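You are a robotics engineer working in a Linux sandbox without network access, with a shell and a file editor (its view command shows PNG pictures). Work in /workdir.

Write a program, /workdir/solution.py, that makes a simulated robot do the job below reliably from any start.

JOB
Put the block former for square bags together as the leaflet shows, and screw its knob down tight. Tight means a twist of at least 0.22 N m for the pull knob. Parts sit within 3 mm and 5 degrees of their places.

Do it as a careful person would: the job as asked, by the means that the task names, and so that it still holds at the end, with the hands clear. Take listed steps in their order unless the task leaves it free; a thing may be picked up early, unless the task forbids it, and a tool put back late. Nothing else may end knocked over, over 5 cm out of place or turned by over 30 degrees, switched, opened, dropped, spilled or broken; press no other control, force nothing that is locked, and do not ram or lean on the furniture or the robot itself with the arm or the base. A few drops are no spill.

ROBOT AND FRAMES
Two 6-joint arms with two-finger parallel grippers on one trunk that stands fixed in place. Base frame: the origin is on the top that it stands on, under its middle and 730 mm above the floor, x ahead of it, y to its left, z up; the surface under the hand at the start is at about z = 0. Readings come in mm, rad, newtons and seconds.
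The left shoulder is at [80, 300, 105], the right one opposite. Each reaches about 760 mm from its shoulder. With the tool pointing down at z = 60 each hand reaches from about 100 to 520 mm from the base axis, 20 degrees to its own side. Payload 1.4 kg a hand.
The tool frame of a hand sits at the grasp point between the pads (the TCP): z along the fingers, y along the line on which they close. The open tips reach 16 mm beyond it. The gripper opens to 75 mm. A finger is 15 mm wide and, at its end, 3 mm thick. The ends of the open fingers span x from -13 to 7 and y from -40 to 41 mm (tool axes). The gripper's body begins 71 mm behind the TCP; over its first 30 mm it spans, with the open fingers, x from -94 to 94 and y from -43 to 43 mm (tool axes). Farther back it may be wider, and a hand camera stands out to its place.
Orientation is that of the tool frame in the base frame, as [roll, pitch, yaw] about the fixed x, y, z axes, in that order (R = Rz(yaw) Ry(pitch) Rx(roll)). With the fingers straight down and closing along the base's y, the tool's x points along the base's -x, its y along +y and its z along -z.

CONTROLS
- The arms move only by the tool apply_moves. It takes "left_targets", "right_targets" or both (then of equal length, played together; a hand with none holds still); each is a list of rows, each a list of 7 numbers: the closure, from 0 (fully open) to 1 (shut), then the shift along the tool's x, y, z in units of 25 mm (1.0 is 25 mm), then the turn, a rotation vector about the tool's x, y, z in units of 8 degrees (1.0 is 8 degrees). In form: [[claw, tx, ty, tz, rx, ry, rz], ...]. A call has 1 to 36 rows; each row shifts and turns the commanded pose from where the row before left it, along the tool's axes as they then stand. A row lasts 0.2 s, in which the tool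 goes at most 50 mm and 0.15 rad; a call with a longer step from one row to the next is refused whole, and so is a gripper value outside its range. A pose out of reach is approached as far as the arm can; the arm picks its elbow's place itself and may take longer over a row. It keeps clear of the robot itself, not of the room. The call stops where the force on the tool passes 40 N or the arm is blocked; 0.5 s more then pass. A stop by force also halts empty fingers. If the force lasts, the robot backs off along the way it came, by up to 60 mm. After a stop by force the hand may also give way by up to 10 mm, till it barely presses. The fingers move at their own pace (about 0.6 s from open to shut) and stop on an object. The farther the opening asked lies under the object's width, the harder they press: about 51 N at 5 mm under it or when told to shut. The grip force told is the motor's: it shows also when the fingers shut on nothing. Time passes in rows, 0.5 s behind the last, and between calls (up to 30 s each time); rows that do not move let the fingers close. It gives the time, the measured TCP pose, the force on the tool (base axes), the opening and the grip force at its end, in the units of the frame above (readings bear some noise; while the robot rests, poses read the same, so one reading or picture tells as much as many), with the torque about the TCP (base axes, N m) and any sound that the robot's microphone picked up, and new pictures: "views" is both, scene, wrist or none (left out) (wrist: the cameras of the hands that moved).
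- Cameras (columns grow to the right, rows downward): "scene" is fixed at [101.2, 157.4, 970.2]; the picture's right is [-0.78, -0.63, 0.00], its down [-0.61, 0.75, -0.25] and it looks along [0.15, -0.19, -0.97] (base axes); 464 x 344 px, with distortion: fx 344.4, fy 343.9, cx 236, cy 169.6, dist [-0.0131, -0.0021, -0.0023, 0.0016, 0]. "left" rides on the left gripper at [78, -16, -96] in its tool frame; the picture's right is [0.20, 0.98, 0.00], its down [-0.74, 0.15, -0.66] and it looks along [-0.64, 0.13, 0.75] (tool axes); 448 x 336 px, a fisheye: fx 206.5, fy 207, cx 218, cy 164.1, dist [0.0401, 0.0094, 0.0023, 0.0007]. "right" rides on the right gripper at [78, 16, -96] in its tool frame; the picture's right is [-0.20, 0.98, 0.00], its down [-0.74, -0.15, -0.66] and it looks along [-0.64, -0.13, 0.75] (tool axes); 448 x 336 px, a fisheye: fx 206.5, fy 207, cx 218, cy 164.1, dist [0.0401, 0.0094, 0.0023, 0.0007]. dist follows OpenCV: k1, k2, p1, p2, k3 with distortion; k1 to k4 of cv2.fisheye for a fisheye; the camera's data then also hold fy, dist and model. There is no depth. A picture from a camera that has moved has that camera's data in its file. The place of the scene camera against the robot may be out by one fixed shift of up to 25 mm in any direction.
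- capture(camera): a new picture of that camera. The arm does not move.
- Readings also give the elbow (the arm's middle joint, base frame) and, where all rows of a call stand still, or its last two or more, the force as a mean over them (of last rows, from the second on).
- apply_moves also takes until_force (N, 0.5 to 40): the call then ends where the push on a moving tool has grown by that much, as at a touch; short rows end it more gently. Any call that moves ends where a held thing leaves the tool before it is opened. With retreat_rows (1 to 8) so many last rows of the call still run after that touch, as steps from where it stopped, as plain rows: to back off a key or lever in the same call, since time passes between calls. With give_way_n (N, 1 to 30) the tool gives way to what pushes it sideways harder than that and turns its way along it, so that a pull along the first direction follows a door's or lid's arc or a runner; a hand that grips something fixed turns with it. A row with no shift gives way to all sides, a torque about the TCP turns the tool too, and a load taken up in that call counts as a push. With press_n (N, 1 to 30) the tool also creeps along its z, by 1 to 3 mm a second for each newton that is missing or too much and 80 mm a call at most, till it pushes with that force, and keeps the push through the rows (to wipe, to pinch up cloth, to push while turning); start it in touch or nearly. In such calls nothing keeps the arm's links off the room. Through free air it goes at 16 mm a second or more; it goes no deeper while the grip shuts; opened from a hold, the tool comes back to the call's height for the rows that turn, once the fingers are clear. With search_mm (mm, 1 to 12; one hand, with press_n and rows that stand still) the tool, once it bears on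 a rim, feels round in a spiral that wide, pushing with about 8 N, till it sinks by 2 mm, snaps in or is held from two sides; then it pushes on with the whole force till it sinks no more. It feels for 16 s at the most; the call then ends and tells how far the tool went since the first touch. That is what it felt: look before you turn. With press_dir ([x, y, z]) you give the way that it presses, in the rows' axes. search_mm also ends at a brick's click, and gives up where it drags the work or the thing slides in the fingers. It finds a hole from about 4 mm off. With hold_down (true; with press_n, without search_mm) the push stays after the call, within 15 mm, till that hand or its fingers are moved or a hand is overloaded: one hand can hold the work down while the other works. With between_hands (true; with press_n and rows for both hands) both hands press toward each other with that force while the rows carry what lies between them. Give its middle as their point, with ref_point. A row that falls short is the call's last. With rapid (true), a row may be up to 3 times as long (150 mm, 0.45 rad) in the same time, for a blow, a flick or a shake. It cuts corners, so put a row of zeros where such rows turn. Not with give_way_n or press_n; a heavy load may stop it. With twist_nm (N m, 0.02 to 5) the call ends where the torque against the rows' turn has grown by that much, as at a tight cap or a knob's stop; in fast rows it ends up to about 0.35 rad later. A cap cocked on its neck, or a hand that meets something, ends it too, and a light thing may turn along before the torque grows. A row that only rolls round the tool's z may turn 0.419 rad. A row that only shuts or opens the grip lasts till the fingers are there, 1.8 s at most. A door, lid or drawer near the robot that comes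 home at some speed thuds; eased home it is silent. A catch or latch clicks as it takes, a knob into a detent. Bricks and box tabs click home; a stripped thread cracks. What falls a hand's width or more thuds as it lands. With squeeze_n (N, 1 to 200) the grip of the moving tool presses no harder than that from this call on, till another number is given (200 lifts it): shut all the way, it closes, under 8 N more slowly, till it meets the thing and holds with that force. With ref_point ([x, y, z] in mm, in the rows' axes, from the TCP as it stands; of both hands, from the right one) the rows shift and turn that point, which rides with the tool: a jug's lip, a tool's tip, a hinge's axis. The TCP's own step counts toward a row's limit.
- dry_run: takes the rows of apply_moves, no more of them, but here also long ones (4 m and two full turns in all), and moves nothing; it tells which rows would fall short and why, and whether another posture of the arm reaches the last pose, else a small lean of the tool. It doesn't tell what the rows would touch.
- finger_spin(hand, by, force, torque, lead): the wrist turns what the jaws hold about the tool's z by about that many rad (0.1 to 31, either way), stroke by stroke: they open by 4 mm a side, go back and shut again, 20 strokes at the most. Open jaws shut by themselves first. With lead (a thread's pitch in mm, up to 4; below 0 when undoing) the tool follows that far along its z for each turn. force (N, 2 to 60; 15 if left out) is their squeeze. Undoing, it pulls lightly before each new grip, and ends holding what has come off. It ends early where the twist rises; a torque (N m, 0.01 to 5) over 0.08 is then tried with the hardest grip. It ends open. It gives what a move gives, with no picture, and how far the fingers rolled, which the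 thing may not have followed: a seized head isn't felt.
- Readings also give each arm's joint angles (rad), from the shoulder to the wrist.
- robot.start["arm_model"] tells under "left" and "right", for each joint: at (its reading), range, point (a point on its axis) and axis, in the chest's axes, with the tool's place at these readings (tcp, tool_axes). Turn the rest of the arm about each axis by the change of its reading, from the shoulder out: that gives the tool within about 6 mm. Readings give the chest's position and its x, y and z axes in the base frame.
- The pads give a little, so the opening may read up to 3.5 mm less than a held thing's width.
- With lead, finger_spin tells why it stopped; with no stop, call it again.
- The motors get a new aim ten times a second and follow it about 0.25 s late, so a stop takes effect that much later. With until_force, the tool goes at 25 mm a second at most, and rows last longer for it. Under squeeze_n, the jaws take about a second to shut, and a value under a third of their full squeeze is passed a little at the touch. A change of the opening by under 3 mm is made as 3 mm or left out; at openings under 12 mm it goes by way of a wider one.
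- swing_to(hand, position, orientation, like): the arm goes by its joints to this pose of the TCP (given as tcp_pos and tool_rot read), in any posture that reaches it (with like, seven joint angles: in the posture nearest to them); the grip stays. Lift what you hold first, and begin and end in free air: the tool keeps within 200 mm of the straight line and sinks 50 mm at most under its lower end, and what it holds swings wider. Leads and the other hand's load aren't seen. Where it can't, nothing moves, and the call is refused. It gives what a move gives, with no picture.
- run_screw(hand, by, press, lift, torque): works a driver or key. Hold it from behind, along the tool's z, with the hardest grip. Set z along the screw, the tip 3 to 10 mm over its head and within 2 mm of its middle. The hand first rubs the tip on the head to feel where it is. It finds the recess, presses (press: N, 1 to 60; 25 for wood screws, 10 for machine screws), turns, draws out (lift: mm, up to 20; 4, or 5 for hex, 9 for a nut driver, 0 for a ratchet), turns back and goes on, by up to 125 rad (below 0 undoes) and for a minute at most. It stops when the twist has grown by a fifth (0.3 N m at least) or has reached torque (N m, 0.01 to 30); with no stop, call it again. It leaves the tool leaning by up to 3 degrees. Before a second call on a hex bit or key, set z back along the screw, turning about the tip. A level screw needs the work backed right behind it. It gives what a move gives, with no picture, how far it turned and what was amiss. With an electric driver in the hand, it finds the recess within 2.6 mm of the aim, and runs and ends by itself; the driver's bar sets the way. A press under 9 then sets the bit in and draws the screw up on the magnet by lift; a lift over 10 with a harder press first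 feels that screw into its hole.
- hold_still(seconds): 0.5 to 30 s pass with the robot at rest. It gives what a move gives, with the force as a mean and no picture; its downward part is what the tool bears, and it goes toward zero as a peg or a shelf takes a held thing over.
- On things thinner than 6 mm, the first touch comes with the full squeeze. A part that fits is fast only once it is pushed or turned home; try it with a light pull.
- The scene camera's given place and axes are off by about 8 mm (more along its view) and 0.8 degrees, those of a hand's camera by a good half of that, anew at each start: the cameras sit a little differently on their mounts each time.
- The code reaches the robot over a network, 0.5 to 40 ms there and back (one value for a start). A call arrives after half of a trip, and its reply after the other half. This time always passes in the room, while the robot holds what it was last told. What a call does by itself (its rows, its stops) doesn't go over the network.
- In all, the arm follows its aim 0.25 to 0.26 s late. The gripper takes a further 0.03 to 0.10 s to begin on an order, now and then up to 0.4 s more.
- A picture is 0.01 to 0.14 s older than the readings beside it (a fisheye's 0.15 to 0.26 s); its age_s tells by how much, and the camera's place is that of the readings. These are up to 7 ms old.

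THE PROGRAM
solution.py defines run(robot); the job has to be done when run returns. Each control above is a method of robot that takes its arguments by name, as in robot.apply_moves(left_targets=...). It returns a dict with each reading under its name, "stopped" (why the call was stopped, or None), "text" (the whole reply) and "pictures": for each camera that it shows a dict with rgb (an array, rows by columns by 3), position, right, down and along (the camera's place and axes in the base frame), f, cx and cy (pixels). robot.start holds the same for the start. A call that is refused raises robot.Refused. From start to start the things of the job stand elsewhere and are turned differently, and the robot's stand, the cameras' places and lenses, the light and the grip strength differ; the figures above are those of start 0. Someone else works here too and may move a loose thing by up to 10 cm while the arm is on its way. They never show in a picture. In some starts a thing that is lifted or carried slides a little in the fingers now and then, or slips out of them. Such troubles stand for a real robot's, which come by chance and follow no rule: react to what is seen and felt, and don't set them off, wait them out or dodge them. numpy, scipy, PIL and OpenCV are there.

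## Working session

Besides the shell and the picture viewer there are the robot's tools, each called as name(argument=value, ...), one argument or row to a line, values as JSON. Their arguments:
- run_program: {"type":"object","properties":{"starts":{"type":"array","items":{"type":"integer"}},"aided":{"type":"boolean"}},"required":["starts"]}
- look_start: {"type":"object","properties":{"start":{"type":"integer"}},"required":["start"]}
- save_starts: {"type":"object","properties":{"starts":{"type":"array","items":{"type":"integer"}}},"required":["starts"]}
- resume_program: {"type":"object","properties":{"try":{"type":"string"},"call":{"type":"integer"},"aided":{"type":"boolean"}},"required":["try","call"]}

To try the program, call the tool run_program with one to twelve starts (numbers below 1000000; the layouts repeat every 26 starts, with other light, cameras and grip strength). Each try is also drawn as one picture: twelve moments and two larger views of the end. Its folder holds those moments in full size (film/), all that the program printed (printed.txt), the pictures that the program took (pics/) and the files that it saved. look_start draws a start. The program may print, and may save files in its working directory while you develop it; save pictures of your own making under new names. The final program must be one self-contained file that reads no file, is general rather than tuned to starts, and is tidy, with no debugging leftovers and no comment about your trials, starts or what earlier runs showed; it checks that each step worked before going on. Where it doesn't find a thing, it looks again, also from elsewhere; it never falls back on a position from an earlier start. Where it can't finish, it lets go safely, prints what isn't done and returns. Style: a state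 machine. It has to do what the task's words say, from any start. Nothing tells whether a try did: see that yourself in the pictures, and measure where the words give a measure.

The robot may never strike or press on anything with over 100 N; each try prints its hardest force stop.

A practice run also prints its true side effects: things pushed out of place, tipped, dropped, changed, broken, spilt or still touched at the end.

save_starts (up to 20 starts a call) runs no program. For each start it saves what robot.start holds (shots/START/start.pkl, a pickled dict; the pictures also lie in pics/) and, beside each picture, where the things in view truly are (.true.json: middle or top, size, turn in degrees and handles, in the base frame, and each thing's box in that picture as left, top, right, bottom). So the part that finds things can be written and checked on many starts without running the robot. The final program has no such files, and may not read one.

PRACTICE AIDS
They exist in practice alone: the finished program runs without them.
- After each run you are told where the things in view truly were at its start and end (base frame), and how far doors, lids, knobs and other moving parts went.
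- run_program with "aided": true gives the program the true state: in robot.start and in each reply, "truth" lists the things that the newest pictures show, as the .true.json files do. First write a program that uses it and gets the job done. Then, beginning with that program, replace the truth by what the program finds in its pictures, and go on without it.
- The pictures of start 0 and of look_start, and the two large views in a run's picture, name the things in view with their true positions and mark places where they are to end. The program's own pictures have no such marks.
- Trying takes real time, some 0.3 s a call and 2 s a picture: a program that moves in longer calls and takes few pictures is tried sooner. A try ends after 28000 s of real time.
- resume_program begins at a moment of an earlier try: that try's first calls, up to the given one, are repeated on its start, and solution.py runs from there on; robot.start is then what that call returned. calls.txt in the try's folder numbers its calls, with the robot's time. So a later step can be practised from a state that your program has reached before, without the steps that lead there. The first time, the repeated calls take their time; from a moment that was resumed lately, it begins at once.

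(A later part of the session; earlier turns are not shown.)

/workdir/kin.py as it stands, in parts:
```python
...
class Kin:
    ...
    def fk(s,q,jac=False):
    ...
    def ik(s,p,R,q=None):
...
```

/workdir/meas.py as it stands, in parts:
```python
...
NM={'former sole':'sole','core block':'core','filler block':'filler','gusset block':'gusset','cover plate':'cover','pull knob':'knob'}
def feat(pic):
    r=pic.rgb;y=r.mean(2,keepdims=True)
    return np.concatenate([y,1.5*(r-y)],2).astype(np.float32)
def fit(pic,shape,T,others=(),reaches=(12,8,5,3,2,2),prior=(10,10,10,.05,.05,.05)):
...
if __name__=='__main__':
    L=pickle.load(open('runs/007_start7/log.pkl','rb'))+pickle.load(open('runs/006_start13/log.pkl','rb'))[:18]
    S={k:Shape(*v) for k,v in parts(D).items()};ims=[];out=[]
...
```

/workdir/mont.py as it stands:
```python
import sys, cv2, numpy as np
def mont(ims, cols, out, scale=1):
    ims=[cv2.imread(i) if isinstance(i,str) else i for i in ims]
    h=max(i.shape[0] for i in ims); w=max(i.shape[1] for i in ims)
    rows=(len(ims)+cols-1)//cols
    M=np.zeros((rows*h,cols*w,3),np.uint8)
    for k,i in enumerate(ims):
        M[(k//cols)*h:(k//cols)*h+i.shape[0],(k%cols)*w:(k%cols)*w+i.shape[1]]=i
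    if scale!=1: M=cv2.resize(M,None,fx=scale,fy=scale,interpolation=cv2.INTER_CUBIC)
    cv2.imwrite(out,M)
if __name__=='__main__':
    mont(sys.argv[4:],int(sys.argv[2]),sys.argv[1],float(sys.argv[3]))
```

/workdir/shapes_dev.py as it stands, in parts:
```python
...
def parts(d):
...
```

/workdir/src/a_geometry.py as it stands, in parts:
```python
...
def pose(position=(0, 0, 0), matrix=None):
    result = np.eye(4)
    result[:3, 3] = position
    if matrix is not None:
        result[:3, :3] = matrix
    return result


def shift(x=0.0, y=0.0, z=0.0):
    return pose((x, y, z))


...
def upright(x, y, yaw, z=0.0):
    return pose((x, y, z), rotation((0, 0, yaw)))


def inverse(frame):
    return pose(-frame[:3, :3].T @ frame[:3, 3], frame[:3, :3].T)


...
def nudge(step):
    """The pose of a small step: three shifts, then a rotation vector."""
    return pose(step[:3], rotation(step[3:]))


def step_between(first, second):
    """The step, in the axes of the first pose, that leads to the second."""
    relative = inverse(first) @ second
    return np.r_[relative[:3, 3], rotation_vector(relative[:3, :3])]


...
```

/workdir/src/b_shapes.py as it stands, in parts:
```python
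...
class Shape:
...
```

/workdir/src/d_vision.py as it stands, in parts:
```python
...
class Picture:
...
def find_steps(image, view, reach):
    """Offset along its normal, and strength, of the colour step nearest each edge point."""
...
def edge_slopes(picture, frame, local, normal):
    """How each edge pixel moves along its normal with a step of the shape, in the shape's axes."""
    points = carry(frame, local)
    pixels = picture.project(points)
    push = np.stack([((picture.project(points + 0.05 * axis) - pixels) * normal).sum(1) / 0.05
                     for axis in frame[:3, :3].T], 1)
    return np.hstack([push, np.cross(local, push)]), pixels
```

View /workdir/tmp/a.png

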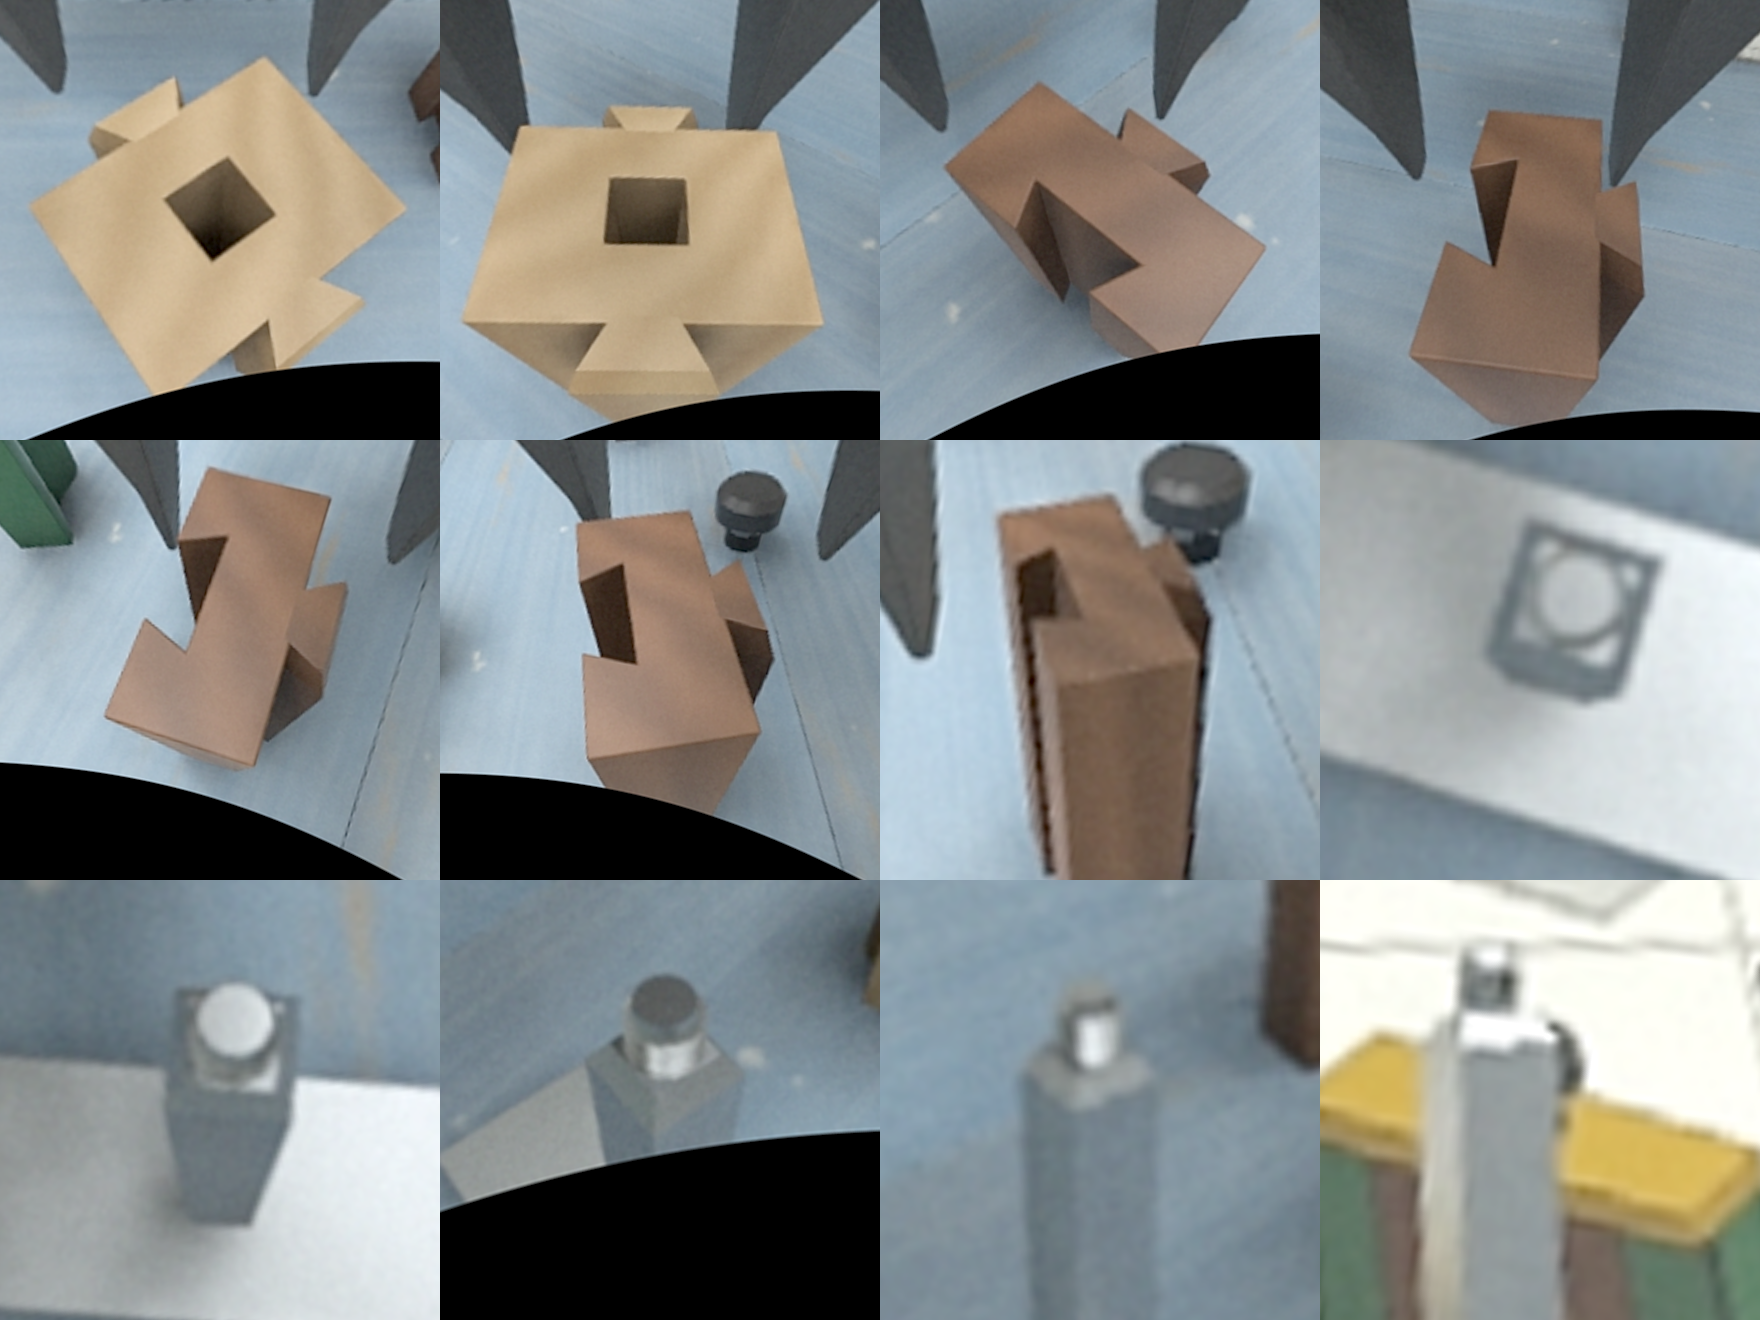

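```bash
cd /workdir; sed -i 's/in_line = (across < 0.35) \& (self.tangent @ self.tangent.T) \*\* 2 > 0.995/in_line = (across < 0.35) \& ((self.tangent @ self.tangent.T) ** 2 > 0.995)/' src/d_vision.py; export OMP_NUM_THREADS=1 OPENBLAS_NUM_THREADS=1; time python3 meas.py
```

```text
0 right sole 0.51 0 270 [-3.4  7.4  7.6] [ 0.6 -0.3  1.3]
1 right sole 0.58 0 318 [-3.4  5.5  9.3] [ 0.5 -0.5  0.8]
2 left core 0.71 0 100 [ 1.3  1.9 -0.1] [ 1.2 -0.1 -3. ]
3 left core 0.61 0 203 [1.5 1.2 0.4] [ 1.5  0.2 -2.9]
4 left core 0.65 0 199 [3.  4.8 0.3] [ 1.6 -0.5 -2.4]
5 left filler 0.48 0 136 [ 2.2  0.1 -0.7] [-0.5 -0.4 -2.5]
6 left filler 0.38 3 142 [ 3.6 -3.1  0.3] [-0.9 -0.9 -2.4]
7 left filler 0.7 0 145 [0.6 2.4 0.1] [ 0.3  0.8 -2.2]
8 left filler 0.62 0 277 [3.8 4.2 1.5] [ 0.5  0.8 -2.3]
9 left filler 0.62 0 219 [ 1.4  1.2 -0.5] [ 1.6  1.6 -1.9]
10 right gusset 0.36 0 182 [-0.6  1.1 -0.9] [-0.3 -0.3  1.7]
11 right gusset 0.3 3 232 [ 1.5 -2.  -0.9] [ 0.2 -0.2  1.7]
12 right gusset 0.41 0 244 [-4.4 -6.   0.4] [-0.6  1.   1.9]
13 right gusset 0.34 3 287 [4.9 4.5 1. ] [ 0.1 -0.8  1.6]
14 right gusset 0.35 3 286 [6.3 5.2 3.3] [-0.7 -0.9  1.7]
15 right gusset 0.38 3 242 [ 4.   5.  -4.8] [-0.5  0.6  4.2]
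16 right filler 0.64 0 117 [3.2 9.6 1.9] [ 1.2 -0.7  2.2]
17 right filler 0.49 0 169 [ 3.1 12.8  2. ] [ 1.2 -0.9  2. ]
18 right filler 0.59 0 177 [ 5.8 11.8  2.8] [ 1.2 -1.4  1.8]
19 right filler 0.35 0 295 [6.1 9.2 3.1] [ 0.9 -1.5  1.6]
20 right filler 0.43 0 295 [6.5 8.1 4.3] [ 0.1 -0.3  2.6]
21 right filler 0.48 3 215 [ 4.2 13.3 16.6] [-0.3  3.4 15.4]
22 right gusset 0.35 3 249 [-7.  -6.4  3.9] [-1.7  1.   2. ]
23 right gusset 0.48 0 210 [5.7 9.  4.2] [ 1.1 -0.6  2. ]
24 right gusset 0.55 0 245 [8.6 6.9 4.9] [ 1.1 -1.   1.4]
25 right gusset 0.81 0 256 [ 7.8 11.2  5.8] [ 1.2 -1.2  1.5]
26 right gusset 0.58 0 256 [7.6 8.9 8.4] [ 0.5 -1.2  2. ]
27 right gusset 0.29 0 242 [ 5.1  8.1 11.9] [ 0.6 -2.1  1.2]
28 right cover 0.94 0 208 [-1.6 -1.8 -1.5] [-0.5  0.1  2.6]
29 right cover 0.7 0 206 [-0.  -2.2 -0.6] [-0.   0.3  2.6]
30 right cover 0.75 0 199 [ 5.9 -3.2  1.1] [-1.  -0.2  2.6]
31 right cover 0.79 0 221 [ 6.4 -2.8  1. ] [-1.2 -0.3  2.4]
32 right cover 0.98 0 167 [ 7.3 -2.   2.5] [-1.8 -0.2  2.1]
38 left sole 0.76 0 161 [-0.5 -7.7 -8.5] [ 0.1 -0.3  0.3]
39 left sole 0.66 0 238 [ 0.3 -9.3 -7.4] [0.3 0.1 0.2]
40 left sole 0.75 0 60 [ 6.8 -7.2 -1.1] [-1.1 -0.5  0.3]
41 left sole 0.55 0 232 [ 9.6 -5.4  1. ] [-0.6 -0.5 -0.3]
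42 left sole 0.58 0 158 [7.9 1.4 3.5] [-0.   0.2 -0.6]
43 left sole 0.46 0 198 [ 9.6 -5.7  2. ] [-0.9  0.  -0. ]
44 left core 0.47 0 130 [-1.9 -9.1 -7.8] [-1.3 -1.3  0.9]
45 left core 0.49 0 215 [ -6.3 -10.8  -6.8] [-1.1  0.1  0.8]
46 left core 0.79 0 77 [ -2.5 -15.   -3. ] [-1.9 -0.3  1.4]
47 left core 0.75 0 281 [  5.  -10.2  -0.3] [-1.9  0.   0.8]
48 left core 0.63 0 262 [  3.2 -13.8   4.4] [-2.1  0.4  0.5]
49 left core 0.8 0 193 [ 2.4 -6.6 -0.3] [-2.   0.7  0.6]
50 right filler 0.53 0 94 [-5.2 -0.3  7.6] [ 4.4  0.5 -0.1]
51 right filler 0.68 0 94 [-8.4 -1.4  6.3] [ 4.   1.4 -0.1]
52 right filler 0.72 0 80 [-11.4  -1.1   1.9] [3.5 1.9 0.2]
53 right filler 0.35 3 246 [18.  -9.1 -6.7] [-2.7 -4.6 -8.1]
54 right filler 0.29 0 231 [-11.4  15.5   3.5] [ 0.7  4.5 -4.2]
55 right filler 0.26 3 254 [-14.9  29.7 -16.1] [ 1.1 -3.3 -3.5]
real	0m22.855s
user	0m22.717s
sys	0m0.186s
```

View /workdir/tmp/a.png

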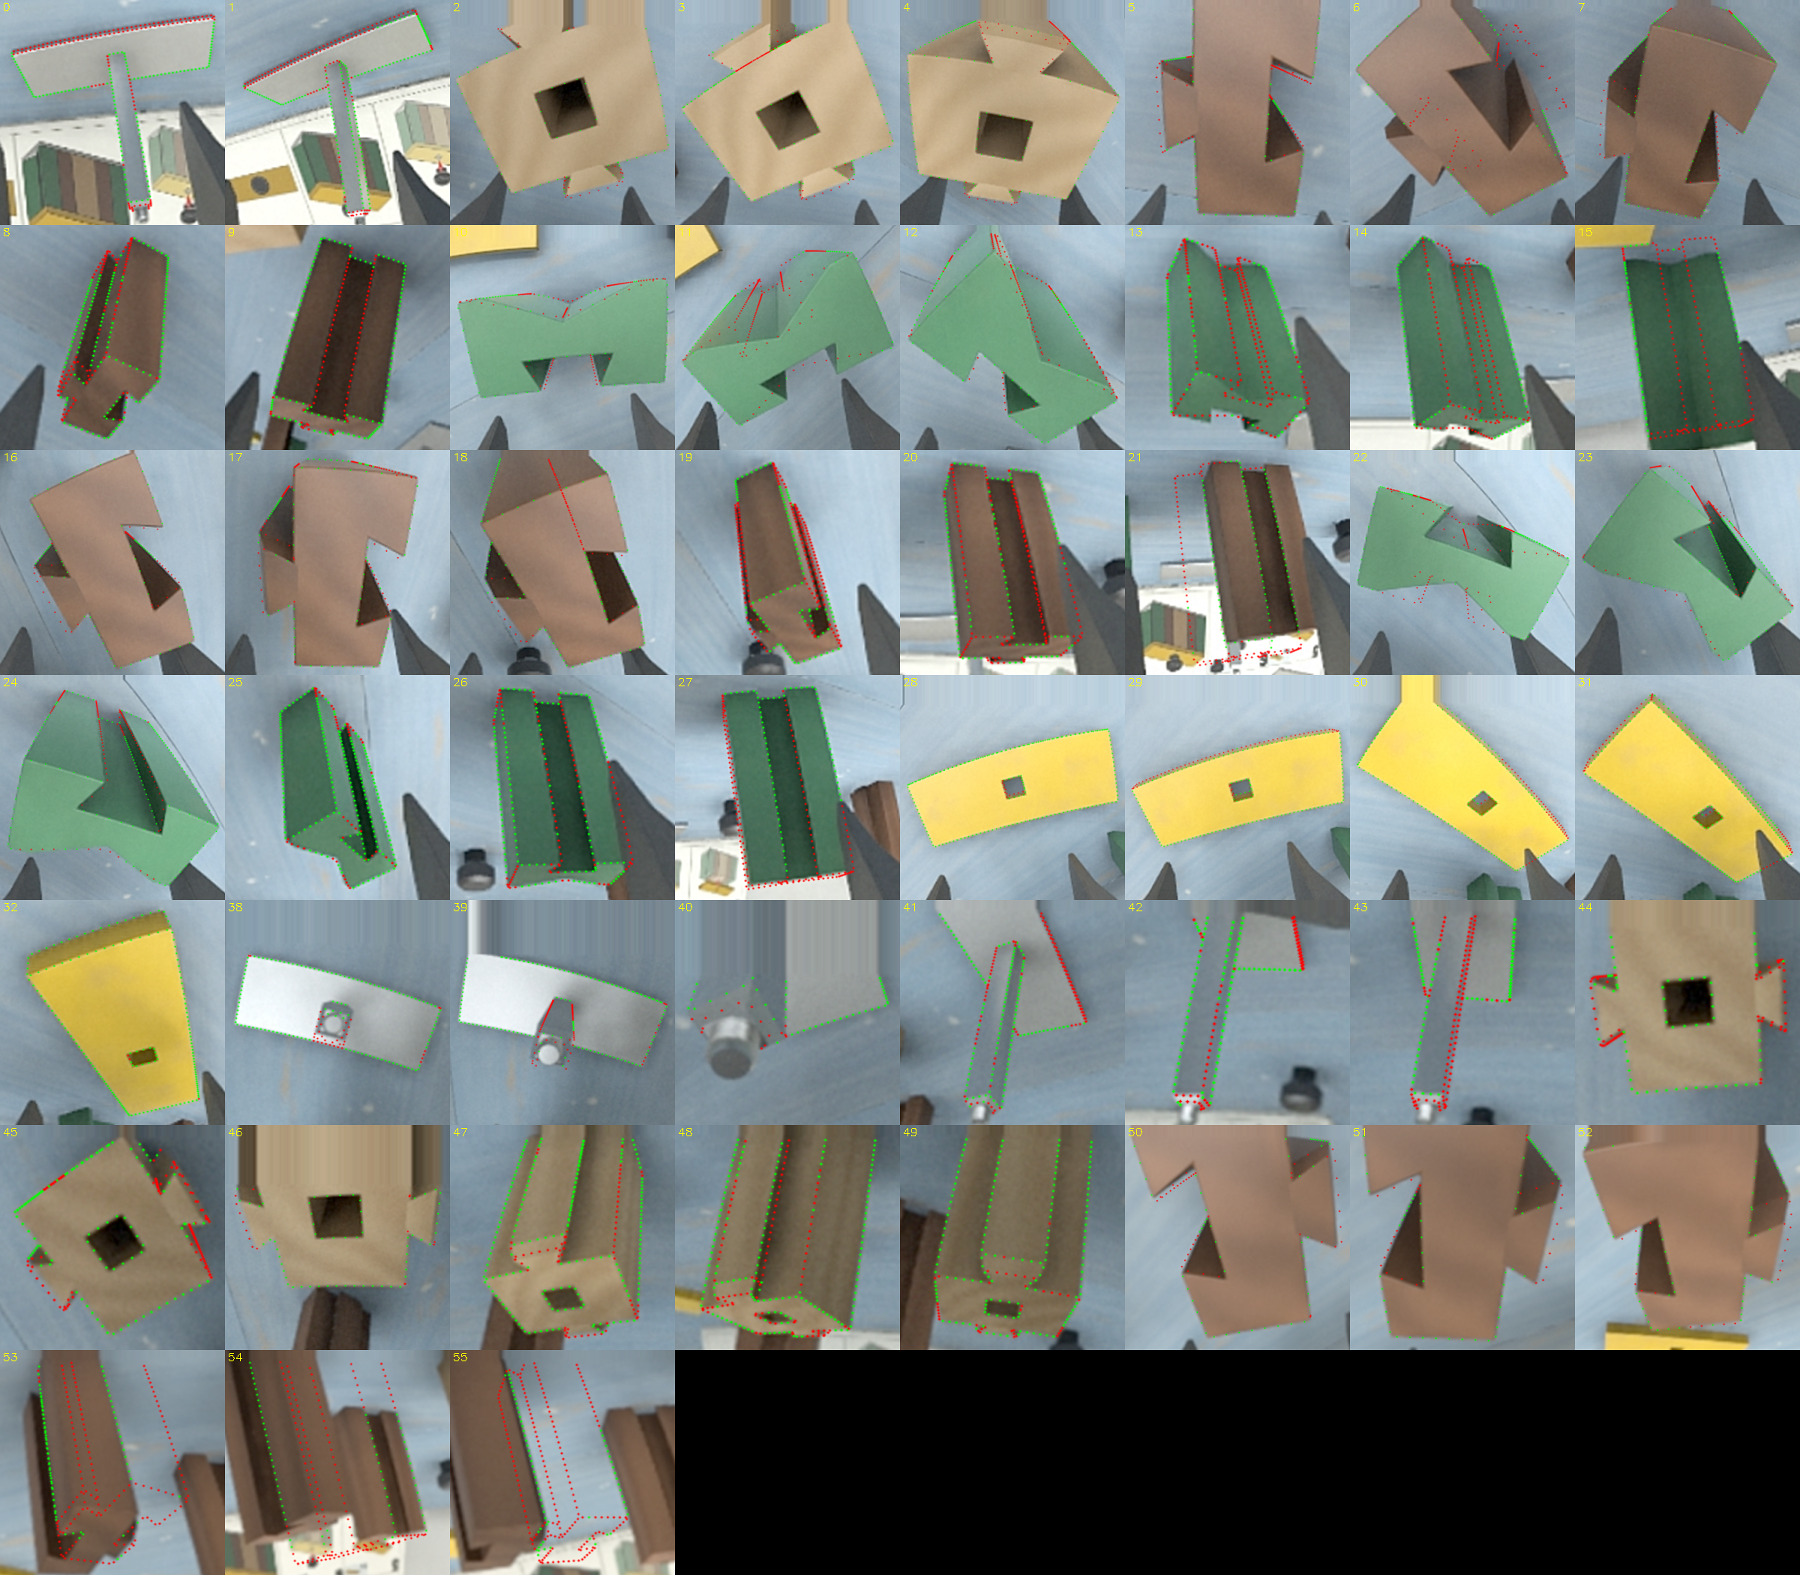

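```bash
cd /workdir; cat > meas2.py <<'E'
from meas import *
L=pickle.load(open('runs/007_start7/log.pkl','rb'))+pickle.load(open('runs/006_start13/log.pkl','rb'))[:15]
d=dict(D);d.update(td2=6.5,vw=22.,vd=8.)
free=[k for k in d if k not in('H','W','cov','sole','stud')]
views=[]
S={k:Shape(*v) for k,v in parts(d).items()}
for i,e in enumerate(L):
    t=e['tag'][3];n=NM[t['name']]
    if n=='knob' or i in(21,15,27):continue
    pic=Picture(e['pic']);T0=inverse(pic.told_pose)@upright(*t['centre'][:2],t['yaw']*DEG);best=None
    for dx in(-8,0,8):
        for dy in(-8,0,8):
            f=fit(pic,S[n],shift(dx,dy,0)@T0)
            if f is None:continue
            q=(f[3]>1).sum()/len(f[3])
            if best is None or q>best[0]:best=(q,f[0])
    views.append([i,n,pic,best[1],T0])
for outer in range(8):
    P=parts(d);S={k:Shape(*v) for k,v in P.items()}
    dE={k:{n:(np.array(v[1],float)-S[n].edges)/0.01 for n,v in parts({**d,k:d[k]+0.01}).items()} for k in free}
    A=np.eye(len(free))*0.5;b=np.zeros(len(free));qs=[];ims=[]
    for vw in views:
        i,n,pic,T,T0=vw;reach=4 if outer<4 else 2
        T,v,tgt,w,r,H=fit(pic,S[n],T,reaches=(reach,reach));vw[3]=T
        Jm,px=edge_slopes(pic,T,v.local,v.normal);r=((tgt-px)*v.normal).sum(1)
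        off,st=find_steps(feat(pic),v,reach);w=st**2/(st**2+100)*np.where(v.alone,1,0.05)/(1+(r/(1.5 if outer<4 else .5))**2)
        o=S[n].owner[v.index];E=S[n].edges[o];fr=(np.linalg.norm(v.local-E[:,0],axis=1)/np.linalg.norm(E[:,1]-E[:,0],axis=1))[:,None]
        Js=np.stack([((dE[k][n][o,0]*(1-fr)+dE[k][n][o,1]*fr)*Jm[:,:3]).sum(1) for k in free],1)
        Hpp=Jm.T@(Jm*w[:,None])+np.diag([.01]*3+[400]*3);Hps=Jm.T@(Js*w[:,None])
        A+=Js.T@(Js*w[:,None])-Hps.T@np.linalg.solve(Hpp,Hps);b+=Js.T@(w*r)-Hps.T@np.linalg.solve(Hpp,Jm.T@(w*r))
        qs.append((np.abs(r)<0.5)[v.alone].mean())
    x=np.linalg.solve(A,b)
    for k,xx in zip(free,x):d[k]+=xx
    d['tz2']=min(d['tz2'],99.99)
    print(outer,np.mean(qs).round(3))
sd=np.sqrt(np.diag(np.linalg.inv(A)))*0.3
print({k:(round(float(d[k]),2),round(float(s),2)) for k,s in zip(free,sd)});print(np.round(qs,2))
pickle.dump((d,[(i,n,T,T0) for i,n,pic,T,T0 in views]),open('tmp/dims.pkl','wb'))
E
export OMP_NUM_THREADS=1 OPENBLAS_NUM_THREADS=1; time python3 meas2.py
```

```text
0 0.787
1 0.872
2 0.874
3 0.885
4 0.892
5 0.896
6 0.9
7 0.904
{'core': (18.98, 0.01), 'hole': (6.66, 0.01), 'tn': (6.91, 0.05), 'tw': (10.57, 0.02), 'td': (8.12, 0.02), 'tn2': (5.1, 0.03), 'tw2': (8.57, 0.03), 'td2': (6.13, 0.02), 'tz': (94.07, 0.05), 'tz2': (99.99, 0.03), 'fil': (24.01, 0.02), 'gn': (7.81, 0.01), 'gw': (11.32, 0.02), 'gd': (8.51, 0.01), 'gus': (25.93, 0.02), 'vd': (9.0, 0.03), 'vw': (19.03, 0.06), 'sw': (24.77, 0.02), 'st': (0.02, 0.04), 'post': (6.08, 0.02), 'pz': (109.73, 0.12), 'post2': (3.81, 0.07), 'pz2': (112.7, 0.13), 'chole': (6.71, 0.03), 'cw': (24.89, 0.02), 'ct': (11.1, 0.08)}
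[0.94 0.91 0.99 0.95 0.99 0.96 0.62 0.96 0.93 0.98 0.85 0.82 0.92 0.71
 0.73 0.96 0.92 0.76 0.97 0.83 0.95 0.86 0.88 0.98 0.88 0.98 0.79 0.9
 0.87 0.99 0.98 0.83 0.94 0.93 0.94 0.94 0.95 0.89 0.94 0.94 0.83 0.87
 0.97 0.96 0.96]
real	0m19.694s
user	0m18.008s
sys	0m1.680s
```

```bash
cd /workdir; cat > kinfit.py <<'E'
from meas import *
from kin import Kin,J
d,V=pickle.load(open('tmp/dims.pkl','rb'));S={k:Shape(*v) for k,v in parts(d).items()}
L=pickle.load(open('runs/007_start7/log.pkl','rb'))+pickle.load(open('runs/006_start13/log.pkl','rb'))[:15]
def torques(k,q):
    p,R,Jm,P=k.fk(q,True);A=Jm[3:].T
    com=[(1,1.2,(P[1]+P[2])/2),(2,1.0,(P[2]+P[3])/2),(3,0.45,(P[3]+P[4])/2),(4,0.4,P[5]),(5,0.7,p+R@[-35,0,-95])]
    return np.array([sum(np.cross(c-P[j],[0,0,-9.81e-3*m])@A[j] for l,m,c in com if l>=j) for j in range(6)])
for start,h,sel in((7,'right',range(38)),(7,'left',range(38)),(13,'left',range(38,50))):
    st=pickle.load(open(f'shots/{start}/start.pkl','rb'));k=Kin(st,h);obs=[];objs={}
    for i,n,T,T0 in V:
        e=L[i]
        if e['h']!=h or i not in sel:continue
        pic=Picture(e['pic']);f=fit(pic,S[n],T,reaches=(2,));t=e['tag'][3];key=tuple(t['centre'])
        objs.setdefault(key,(len(objs),np.array([*t['centre'][:2],t['yaw']*DEG]),n))
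        C=np.linalg.inv(f[5]/0.7**2+np.diag([1e-3]*3+[10]*3))+np.diag([.15**2]*3+[(.08*DEG)**2]*3)
        Tt=pose(e['p'],e['R']);pf,Rf=k.fk(e['q'])
        q=k.ik(e['p'],e['R'],e['q'])
        obs.append((q,inverse(Tt)@pic.told_pose,key,f[0],np.linalg.cholesky(np.linalg.inv(C)).T,torques(k,q),i))
    def res(x,mode,show=False):
        r=[]
        for q,M,key,T,W,tau,i in obs:
            o=objs[key];To=upright(*(o[1]+x[24+3*o[0]:27+3*o[0]]),z=3 if o[2]=='sole' else 0)
            qq=q+x[:6]+(x[12:18]*tau if mode>0 else 0)+(x[18:24]*np.tanh(tau/0.05) if mode>1 else 0)
            Tc=pose(*k.fk(qq))@M@nudge(x[6:12]);e=step_between(T,inverse(Tc)@To);r.append(W@e)
            if show:print('   ',i,e[:3].round(1),(e[3:]/DEG).round(2),(W@e).round(1),tau.round(2))
        return np.r_[np.concatenate(r),x[:6]/.04,x[6:9]/4,x[9:12]/.008,x[12:18]/np.array([.01,.01,.01,.05,.05,.05]),x[18:24]/.01,(x[24:].reshape(-1,3)/[.3,.3,.005]).ravel()]
    for mode in(0,1,2):
        s=least_squares(res,np.zeros(24+3*len(objs)),args=(mode,),loss='soft_l1',f_scale=2,x_scale='jac');x=s.x
        print(start,h,len(obs),mode,round(s.cost,1),'off',(x[:6]/DEG).round(2),'cam',x[6:9].round(1),(x[9:12]/DEG).round(2),'c',(x[12:18]*1000).round(1),'b',(x[18:24]*1000).round(1))
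    if h=='right':res(x,2,True)
E
export OMP_NUM_THREADS=1 OPENBLAS_NUM_THREADS=1; time python3 kinfit.py
```

```text
7 right 22 0 688.7 off [-0.83  0.44  1.25 -0.69 -0.18 -0.12] cam [ 3.7  0.7 -6.6] [ 0.11 -0.78  0.98] c [ 0. -0.  0. -0. -0. -0.] b [ 0. -0. -0.  0.  0. -0.]
7 right 22 1 567.7 off [-0.67 -1.05 -0.61 -0.37 -0.08 -0.35] cam [ 3.2 -1.5 -3.5] [ 0.34 -0.94  1.21] c [-0.   1.9  5.7 11.4  0.3  6.3] b [-0. -0.  0.  0.  0. -0.]
7 right 22 2 532.2 off [-0.62 -0.89 -0.95 -0.25 -0.03 -0.46] cam [ 3.3 -1.6 -3.3] [ 0.3  -0.93  1.26] c [-0.   1.8  6.7  0.9 16.4  3.6] b [-0.  -1.  -1.   3.2 -2.8  2.9]
    0 [-1.5  0.   0.1] [-0.29  0.2  -0.06] [-9.3  0.5  0.7 -2.1  2.2 -0.5] [ 0.    9.1   5.55  0.48 -0.08  0.  ]
    1 [ 0.1 -0.  -0.2] [-0.19  0.27  0.67] [ 1.1 -0.4 -1.2 -0.2  1.1  4.8] [ 0.    8.47  5.59  0.53 -0.33  0.  ]
    10 [-0.6 -0.   1.8] [ 0.13  0.62 -0.04] [-2.3 -0.7 11.4  0.9  6.8 -0.4] [ 0.    9.18  4.76 -0.22  0.06  0.  ]
    11 [0.1 0.4 1.8] [0.26 0.36 0.06] [ 1.4  1.6 11.3  2.3  3.9  0.6] [ 0.    7.51  4.88 -0.04  0.06  0.  ]
    12 [-0.7  0.2  1.8] [-0.14  0.27 -0.2 ] [-3.2  0.8 11.  -1.5  2.7 -2. ] [ 0.    8.29  5.28  0.26  0.02 -0.  ]
    13 [ 0.6 -0.1  1.4] [-0.2   0.1   0.05] [ 0.6 -2.3  4.9 -1.4  0.6  0.2] [0.   5.26 5.23 0.16 0.   0.  ]
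    14 [0.8 0.2 2.1] [-0.58  0.09  0.36] [ 1.2 -1.1 10.6 -4.5  0.8  1.4] [0.   3.1  5.78 0.71 0.03 0.  ]
    16 [ 0.1 -0.3  0. ] [-0.34 -0.16 -0.22] [-0.2  0.2  0.1 -2.7 -1.6 -2.3] [ 0.   10.07  4.93 -0.12 -0.06 -0.  ]
    17 [-0.3 -0.5 -0.3] [-0.26  0.03 -0.08] [-1.2 -2.6 -1.9 -2.8  0.2 -0.7] [ 0.    8.79  5.08  0.06 -0.04 -0.  ]
    18 [ 0.4 -0.7  0.4] [-0.46  0.1   0.06] [ 3.6 -1.7  2.7 -4.   0.9  0.7] [ 0.    8.5   5.39  0.34  0.07 -0.  ]
    19 [-0.3  1.1  0.2] [-0.37  0.24  0.33] [-1.1  6.6  1.6 -2.4  1.5  1.7] [ 0.    6.42  5.32  0.25  0.07 -0.  ]
    20 [0.3 0.1 0.2] [ 0.06 -0.38  0.42] [ 1.3  0.5 -0.3 -0.4 -1.6  2. ] [ 0.    4.23  5.61  0.56 -0.04  0.  ]
    22 [ 0.1 -0.1 -2.2] [-0.85 -0.41 -0.01] [ -0.2   3.1 -14.5  -7.9  -4.2  -0.1] [ 0.    9.76  4.88 -0.16  0.    0.  ]
    23 [-0.  -1.4 -2.3] [-0.85 -0.05 -0.34] [  0.9  -3.4 -15.6  -5.8  -0.8  -3.3] [ 0.    9.41  4.95 -0.08 -0.01 -0.  ]
    24 [ 0.1  0.8 -2.5] [-0.64 -0.17  0.15] [  0.7   5.7 -16.4  -7.2  -2.    1.5] [ 0.    8.24  5.28  0.26 -0.    0.  ]
    25 [-0.  -0.8 -2.6] [-0.83  0.17  0.21] [-0.9 -7.5 -8.5 -6.1  1.5  1.5] [ 0.    5.39  5.37  0.3   0.04 -0.  ]
    26 [-0.3 -0.5 -3.3] [-0.61 -0.   -0.12] [ -7.3  -4.7 -17.7  -5.4  -0.1  -0.6] [ 0.    3.58  5.6   0.53 -0.07  0.  ]
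    28 [0.2 0.6 0.3] [ 0.3   0.24 -0.08] [ 1.2  3.8  1.5  1.3  1.3 -0.9] [ 0.    4.91  4.73 -0.14  0.06  0.  ]
    29 [-0.2 -0.1 -0.1] [-0.06  0.04 -0.13] [-1.3 -0.9 -0.4 -0.2 -0.2 -1.3] [0.   4.   4.9  0.02 0.02 0.  ]
    30 [-0.  -0.2 -0.1] [ 0.25 -0.19 -0.06] [-0.2 -1.6 -0.4  1.8 -1.8 -0.6] [ 0.    3.26  5.28  0.37  0.02 -0.  ]
    31 [ 0.1 -0.2 -0.3] [ 0.1  -0.17  0.14] [-0.1 -0.9 -1.8  1.  -1.   1.5] [ 0.    2.7   5.25  0.32  0.02 -0.  ]
    32 [-0.   0.1  0.2] [ 0.72 -0.22  0.16] [ 0.1 -0.2  0.7  3.7 -2.2  1.8] [ 0.    1.55  5.45  0.48  0.19 -0.  ]
7 left 8 0 314.4 off [-1.14  0.11  1.66 -1.19 -1.2   2.01] cam [ 2.3  3.5 -4.6] [-0.53  0.03 -0.19] c [ 0.  0.  0.  0. -0.  0.] b [-0.  0. -0.  0.  0. -0.]
7 left 8 1 270.0 off [-0.87 -0.03 -0.75 -0.36 -1.45  1.91] cam [ 2.8  2.6 -1.5] [-1.17  0.17 -0.28] c [ 0.   0.4  6.9 -5.4 94.2  5.8] b [ 0.  0.  0.  0.  0. -0.]
7 left 8 2 265.5 off [-0.91 -0.1  -0.59 -0.79 -1.45  1.75] cam [ 2.5  3.6 -2.6] [-0.98  0.19 -0.34] c [ 0.   0.5  7.5 51.5 99.8  3.1] b [ -0.   -0.1  -0.6 -10.6  -5.1   2.5]
13 left 12 0 220.6 off [-0.26  0.18  0.09  0.9   0.3  -1.29] cam [-2.6  0.1 -8.3] [-0.24  0.56 -0.34] c [ 0. -0.  0.  0.  0.  0.] b [ 0.  0.  0. -0.  0.  0.]
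13 left 12 1 160.3 off [-0.48  0.09 -0.95  0.76  0.25 -1.48] cam [-2.  -0.3 -7.5] [ 0.07  0.22 -0.36] c [  0.   -0.    2.6   4.6 -10.8 -10. ] b [-0.  0. -0.  0.  0.  0.]
13 left 12 2 132.9 off [-0.5   0.12 -0.18  0.71  0.21 -1.35] cam [-1.9 -0.6 -7.8] [ 0.03  0.18 -0.24] c [ -0.   -0.6  -0.1   4.2 -16.   -7.9] b [ 0.   4.6 -0.2  2.4  0.7 -6.6]
real	0m15.492s
user	0m15.276s
sys	0m0.172s
```

```bash
cd /workdir; cat > kinfit2.py <<'E'
src=open('kinfit.py').read()
exec(src[:src.index('    def res(')].replace("for start,h,sel in((7,'right',range(38)),(7,'left',range(38)),(13,'left',range(38,50))):","ALL=[]\nfor start,h,sel in((7,'right',range(38)),(7,'left',range(38)),(13,'left',range(38,50))):")+"    ALL.append((start,h,k,obs,objs))\n")
G=dict(off=(6,[.04]*6),cam=(6,[4]*3+[.008]*3),base=(6,[5]*3+[.02]*3),sag=(6,[.005,.005,.005,.03,.03,.03]),lash=(6,[.01]*6),gain=(6,[.02]*6),ln=(2,[3,3]))
for start,h,k,obs,objs in ALL:
    def res(x,use,show=False):
        p={};i=0;pr=[]
        for g,(n,s) in G.items():
            if g in use:p[g]=x[i:i+n]*s;i+=n
            else:p[g]=np.zeros(n)
        xo=x[i:].reshape(-1,3)*[.3,.3,.005];r=[]
        for q,M,key,T,W,tau,i in obs:
            o=objs[key];To=upright(*(o[1]+xo[o[0]]),z=3 if o[2]=='sole' else 0)
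            qq=q+p['off']+p['sag']*tau+p['lash']*np.tanh(tau/.05)+p['gain']*(q-k.at)
            pp,R,_,P=k.fk(qq,True);pp=pp+p['ln'][0]*(P[2]-P[1])/264+p['ln'][1]*(P[3]-P[2])/252
            B=shift(*k.pt[0]);Tc=B@nudge(p['base'])@inverse(B)@pose(pp,R)@M@nudge(p['cam']);e=step_between(T,inverse(Tc)@To);r.append(W@e)
            if show:print('   ',i,e[:3].round(1),(e[3:]/DEG).round(2),(W@e).round(1))
        if show is None:print({g:(v*[1,1,1,1/DEG,1/DEG,1/DEG] if g in('cam','base') else v/DEG if g!='ln' else v).round(2).tolist() for g,v in p.items() if g in use})
        return np.r_[np.concatenate(r),x]
    for use in(('off','cam','base'),('off','cam','base','sag'),('off','cam','sag','gain'),('off','cam','base','sag','lash'),tuple(G)):
        s=least_squares(res,np.zeros(sum(G[g][0] for g in use)+3*len(objs)),args=(use,),loss='soft_l1',f_scale=2)
        print(start,h,len(obs),use,round(s.cost,1));res(s.x,use,None)
    if h=='right':res(s.x,use,True)
E
export OMP_NUM_THREADS=1 OPENBLAS_NUM_THREADS=1; time python3 kinfit2.py
```

```text
7 right 22 ('off', 'cam', 'base') 300.8
{'off': [0.02, 0.92, 0.31, 0.59, -0.53, 0.21], 'cam': [2.49, 0.66, -5.97, -0.0, -0.8, 1.41], 'base': [4.65, -3.63, -6.18, -0.14, -1.28, 0.01]}
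7 right 22 ('off', 'cam', 'base', 'sag') 178.6
{'off': [0.06, -0.52, 1.5, 0.62, -0.6, -0.2], 'cam': [3.5, -3.7, -1.56, -0.04, -1.11, 1.68], 'base': [6.88, -2.54, -1.56, -0.1, -1.35, 0.01], 'sag': [0.0, 0.11, -0.13, 1.22, 2.56, 0.03]}
7 right 22 ('off', 'cam', 'sag', 'gain') 544.1
{'off': [-0.31, -1.23, -0.65, -0.04, 0.0, -0.27], 'cam': [3.47, -0.87, -3.0, 0.05, -0.86, 1.25], 'sag': [0.0, 0.15, 0.31, 0.78, -5.86, 0.14], 'gain': [-0.43, -0.05, 0.28, 0.58, -3.46, 0.06]}
7 right 22 ('off', 'cam', 'base', 'sag', 'lash') 165.4
{'off': [0.06, -0.37, 0.93, 0.73, -0.61, -0.11], 'cam': [3.13, -3.98, -1.28, -0.08, -1.06, 1.59], 'base': [6.75, -2.44, -1.46, -0.04, -1.37, 0.02], 'sag': [0.0, 0.1, -0.06, 0.88, 2.26, 0.02], 'lash': [0.0, -0.02, 0.06, 0.11, 0.08, 0.05]}
7 right 22 ('off', 'cam', 'base', 'sag', 'lash', 'gain', 'ln') 145.7
{'off': [0.43, -1.38, 0.91, 1.2, -0.64, 0.26], 'cam': [2.38, -4.8, -0.18, -0.22, -0.82, 1.35], 'base': [4.05, -4.98, -3.54, -0.06, -1.41, 0.11], 'sag': [0.0, 0.23, -0.13, 0.65, -0.86, 0.04], 'lash': [-0.0, -0.08, 0.06, 0.12, 0.1, 0.09], 'gain': [-0.63, -1.16, -0.18, -0.44, -1.8, 0.08], 'ln': [1.67, 3.03]}
    0 [-0.2  0.7 -2. ] [-0.4   0.05 -0.11] [-1.5 -0.9 -9.2 -2.9  0.8 -0.9]
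    1 [ 0.1  0.1 -0.1] [-0.16  0.26  0.45] [ 1.2  0.6 -1.  -0.3  1.5  3.2]
    10 [-0.4  0.  -0. ] [ 0.08  0.11 -0.01] [-1.9 -0.2 -0.3  0.7  1.3 -0.1]
    11 [0.1 0.3 0.4] [0.14 0.06 0.04] [0.8 1.4 2.3 1.3 0.7 0.4]
    12 [-1.   0.3  0.1] [ 0.05  0.16 -0.2 ] [-5.1  1.5  0.8  0.4  1.6 -2. ]
    13 [ 0.4 -0.5 -0.2] [ 0.11 -0.18  0.05] [ 2.5 -2.7  0.   0.5 -1.1  0.3]
    14 [ 0.2 -0.1  0.6] [-0.33  0.17  0.1 ] [ 0.8 -0.6  2.4 -2.2  1.2  0.4]
    16 [ 0.3 -0.2 -0.1] [-0.2  -0.16 -0.07] [ 0.9  0.  -0.5 -1.5 -1.5 -0.8]
    17 [0.1 0.1 0.5] [ 0.09 -0.18  0.01] [-0.2  0.3  3.2  1.  -1.6  0.1]
    18 [-0.  -0.2  0.1] [0.08 0.13 0.01] [ 0.5 -1.6  0.5  0.9  1.1  0.1]
    19 [-0.5  0.9 -0.5] [-0.09  0.28  0.18] [-2.   3.4 -1.4 -0.3  2.   0.9]
    20 [ 0.1 -0.3  0.4] [ 0.13 -0.4   0.11] [ 1.3 -1.3  0.9  0.3 -1.9  0.5]
    22 [-0.2  0.1 -0.2] [-0.04 -0.16  0.11] [-1.7  0.8 -1.1 -0.7 -1.6  1. ]
    23 [ 0.2 -0.8  0.2] [-0.07 -0.01 -0.19] [ 1.4 -3.8  0.8 -0.2 -0.3 -1.8]
    24 [-0.2  0.6 -0.1] [ 0.07 -0.16  0.11] [-1.7  3.5 -0.4  0.5 -1.9  1.2]
    25 [ 0.1 -0.1 -0.2] [-0.07  0.11  0.14] [ 1.  -0.9 -0.3 -0.2  0.9  1. ]
    26 [ 0.2  0.2 -0. ] [ 0.08 -0.19 -0.32] [ 0.3  1.3 -0.7  0.3 -1.1 -1.6]
    28 [0.3 0.3 0.1] [ 0.59  0.33 -0.06] [ 1.3  1.5  0.3  2.6  1.8 -0.7]
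    29 [-0.3 -0.2 -0.1] [ 0.2   0.27 -0.11] [-2.4 -1.3 -0.9  1.2  1.4 -1.1]
    30 [-0.  -0.2 -0. ] [ 0.2   0.07 -0.09] [-0.2 -1.1 -0.3  0.9  0.3 -0.9]
    31 [ 0.3  0.1 -0.2] [0.07 0.1  0.13] [ 1.7  0.6 -1.1  0.2  1.2  1.4]
    32 [-0.3  0.  -0.1] [ 0.36 -0.04 -0.01] [-1.4  0.  -0.6  1.9 -0.4 -0.1]
7 left 8 ('off', 'cam', 'base') 263.7
{'off': [-0.33, 0.71, 0.48, 0.17, -1.33, 2.23], 'cam': [2.29, 2.95, -5.74, -0.76, 0.15, -0.13], 'base': [1.89, 3.37, -6.67, -0.18, -0.77, 0.08]}
7 left 8 ('off', 'cam', 'base', 'sag') 247.4
{'off': [-0.26, 0.89, -1.58, -0.54, -1.4, 2.13], 'cam': [2.18, 2.9, -2.41, -1.14, 0.33, -0.11], 'base': [0.59, 2.65, -0.82, -0.41, -0.88, 0.06], 'sag': [-0.0, 0.03, 0.56, -0.53, 4.69, 0.06]}
7 left 8 ('off', 'cam', 'sag', 'gain') 267.9
{'off': [-0.89, -0.1, -0.35, -0.27, -1.42, 1.95], 'cam': [2.97, 2.86, -1.51, -1.3, 0.12, -0.34], 'sag': [0.0, 0.04, 0.29, -0.31, 4.1, -0.0], 'gain': [0.23, -0.23, 0.18, 0.03, -0.66, 0.45]}
7 left 8 ('off', 'cam', 'base', 'sag', 'lash') 246.1
{'off': [-0.25, 0.86, -1.5, -0.93, -1.34, 2.21], 'cam': [2.12, 3.42, -2.66, -1.11, 0.31, -0.09], 'base': [0.55, 2.66, 0.2, -0.45, -0.91, 0.06], 'sag': [0.0, 0.04, 0.63, 1.3, 4.02, 0.06], 'lash': [0.0, 0.05, -0.09, -0.35, 0.1, 0.15]}
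7 left 8 ('off', 'cam', 'base', 'sag', 'lash', 'gain', 'ln') 236.7
{'off': [0.14, 0.57, -0.95, -0.91, -1.58, 2.53], 'cam': [2.02, 3.03, -1.88, -1.38, 0.35, -0.08], 'base': [2.9, 5.24, -0.53, -0.3, -0.95, -0.04], 'sag': [-0.0, 0.14, 0.29, 1.3, 3.33, -0.02], 'lash': [0.0, 0.04, -0.06, -0.44, 0.2, -0.05], 'gain': [0.24, -0.69, 1.0, -0.58, -0.77, 0.15], 'ln': [0.32, -3.95]}
13 left 12 ('off', 'cam', 'base') 164.4
{'off': [0.17, 0.32, 0.26, 0.94, 0.22, -1.17], 'cam': [-3.24, 1.99, -9.21, -0.26, 0.62, -0.31], 'base': [5.63, -0.47, -1.93, -0.15, -0.27, -0.04]}
13 left 12 ('off', 'cam', 'base', 'sag') 127.2
{'off': [0.14, -0.38, 0.2, 0.62, 0.19, -1.4], 'cam': [-2.97, 0.04, -7.23, -0.17, 0.4, -0.3], 'base': [5.79, -1.17, 1.44, -0.23, -0.29, -0.03], 'sag': [0.0, 0.08, 0.09, 0.56, 0.86, -0.16]}
13 left 12 ('off', 'cam', 'sag', 'gain') 129.0
{'off': [-0.1, 1.35, -1.5, 0.64, 0.27, -1.3], 'cam': [-2.19, 0.04, -7.71, 0.02, 0.08, -0.17], 'sag': [-0.0, -0.12, 0.21, 0.24, -1.58, 0.02], 'gain': [-0.46, 1.0, 0.29, -0.07, -0.74, -0.32]}
13 left 12 ('off', 'cam', 'base', 'sag', 'lash') 101.4
{'off': [0.07, -0.32, 0.64, 0.61, 0.17, -1.28], 'cam': [-2.43, -0.64, -7.16, -0.17, 0.31, -0.26], 'base': [5.01, -0.77, 1.5, -0.15, -0.29, -0.02], 'sag': [0.0, 0.03, -0.05, 0.57, 0.43, -0.12], 'lash': [-0.0, 0.27, 0.04, 0.13, 0.06, -0.27]}
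13 left 12 ('off', 'cam', 'base', 'sag', 'lash', 'gain', 'ln') 73.1
{'off': [0.46, -0.75, 1.89, -0.4, 0.12, -1.17], 'cam': [-2.98, -3.79, -5.15, -0.32, 0.2, -0.02], 'base': [3.54, 2.25, 1.13, -0.38, -0.36, -0.11], 'sag': [0.0, 0.04, 0.07, 0.58, -0.13, 0.03], 'lash': [0.0, 0.25, 0.11, 0.11, 0.06, 0.07], 'gain': [-0.52, -0.4, -0.99, -0.25, -0.87, -0.12], 'ln': [8.38, 6.1]}
real	0m30.853s
user	0m30.611s
sys	0m0.211s
```

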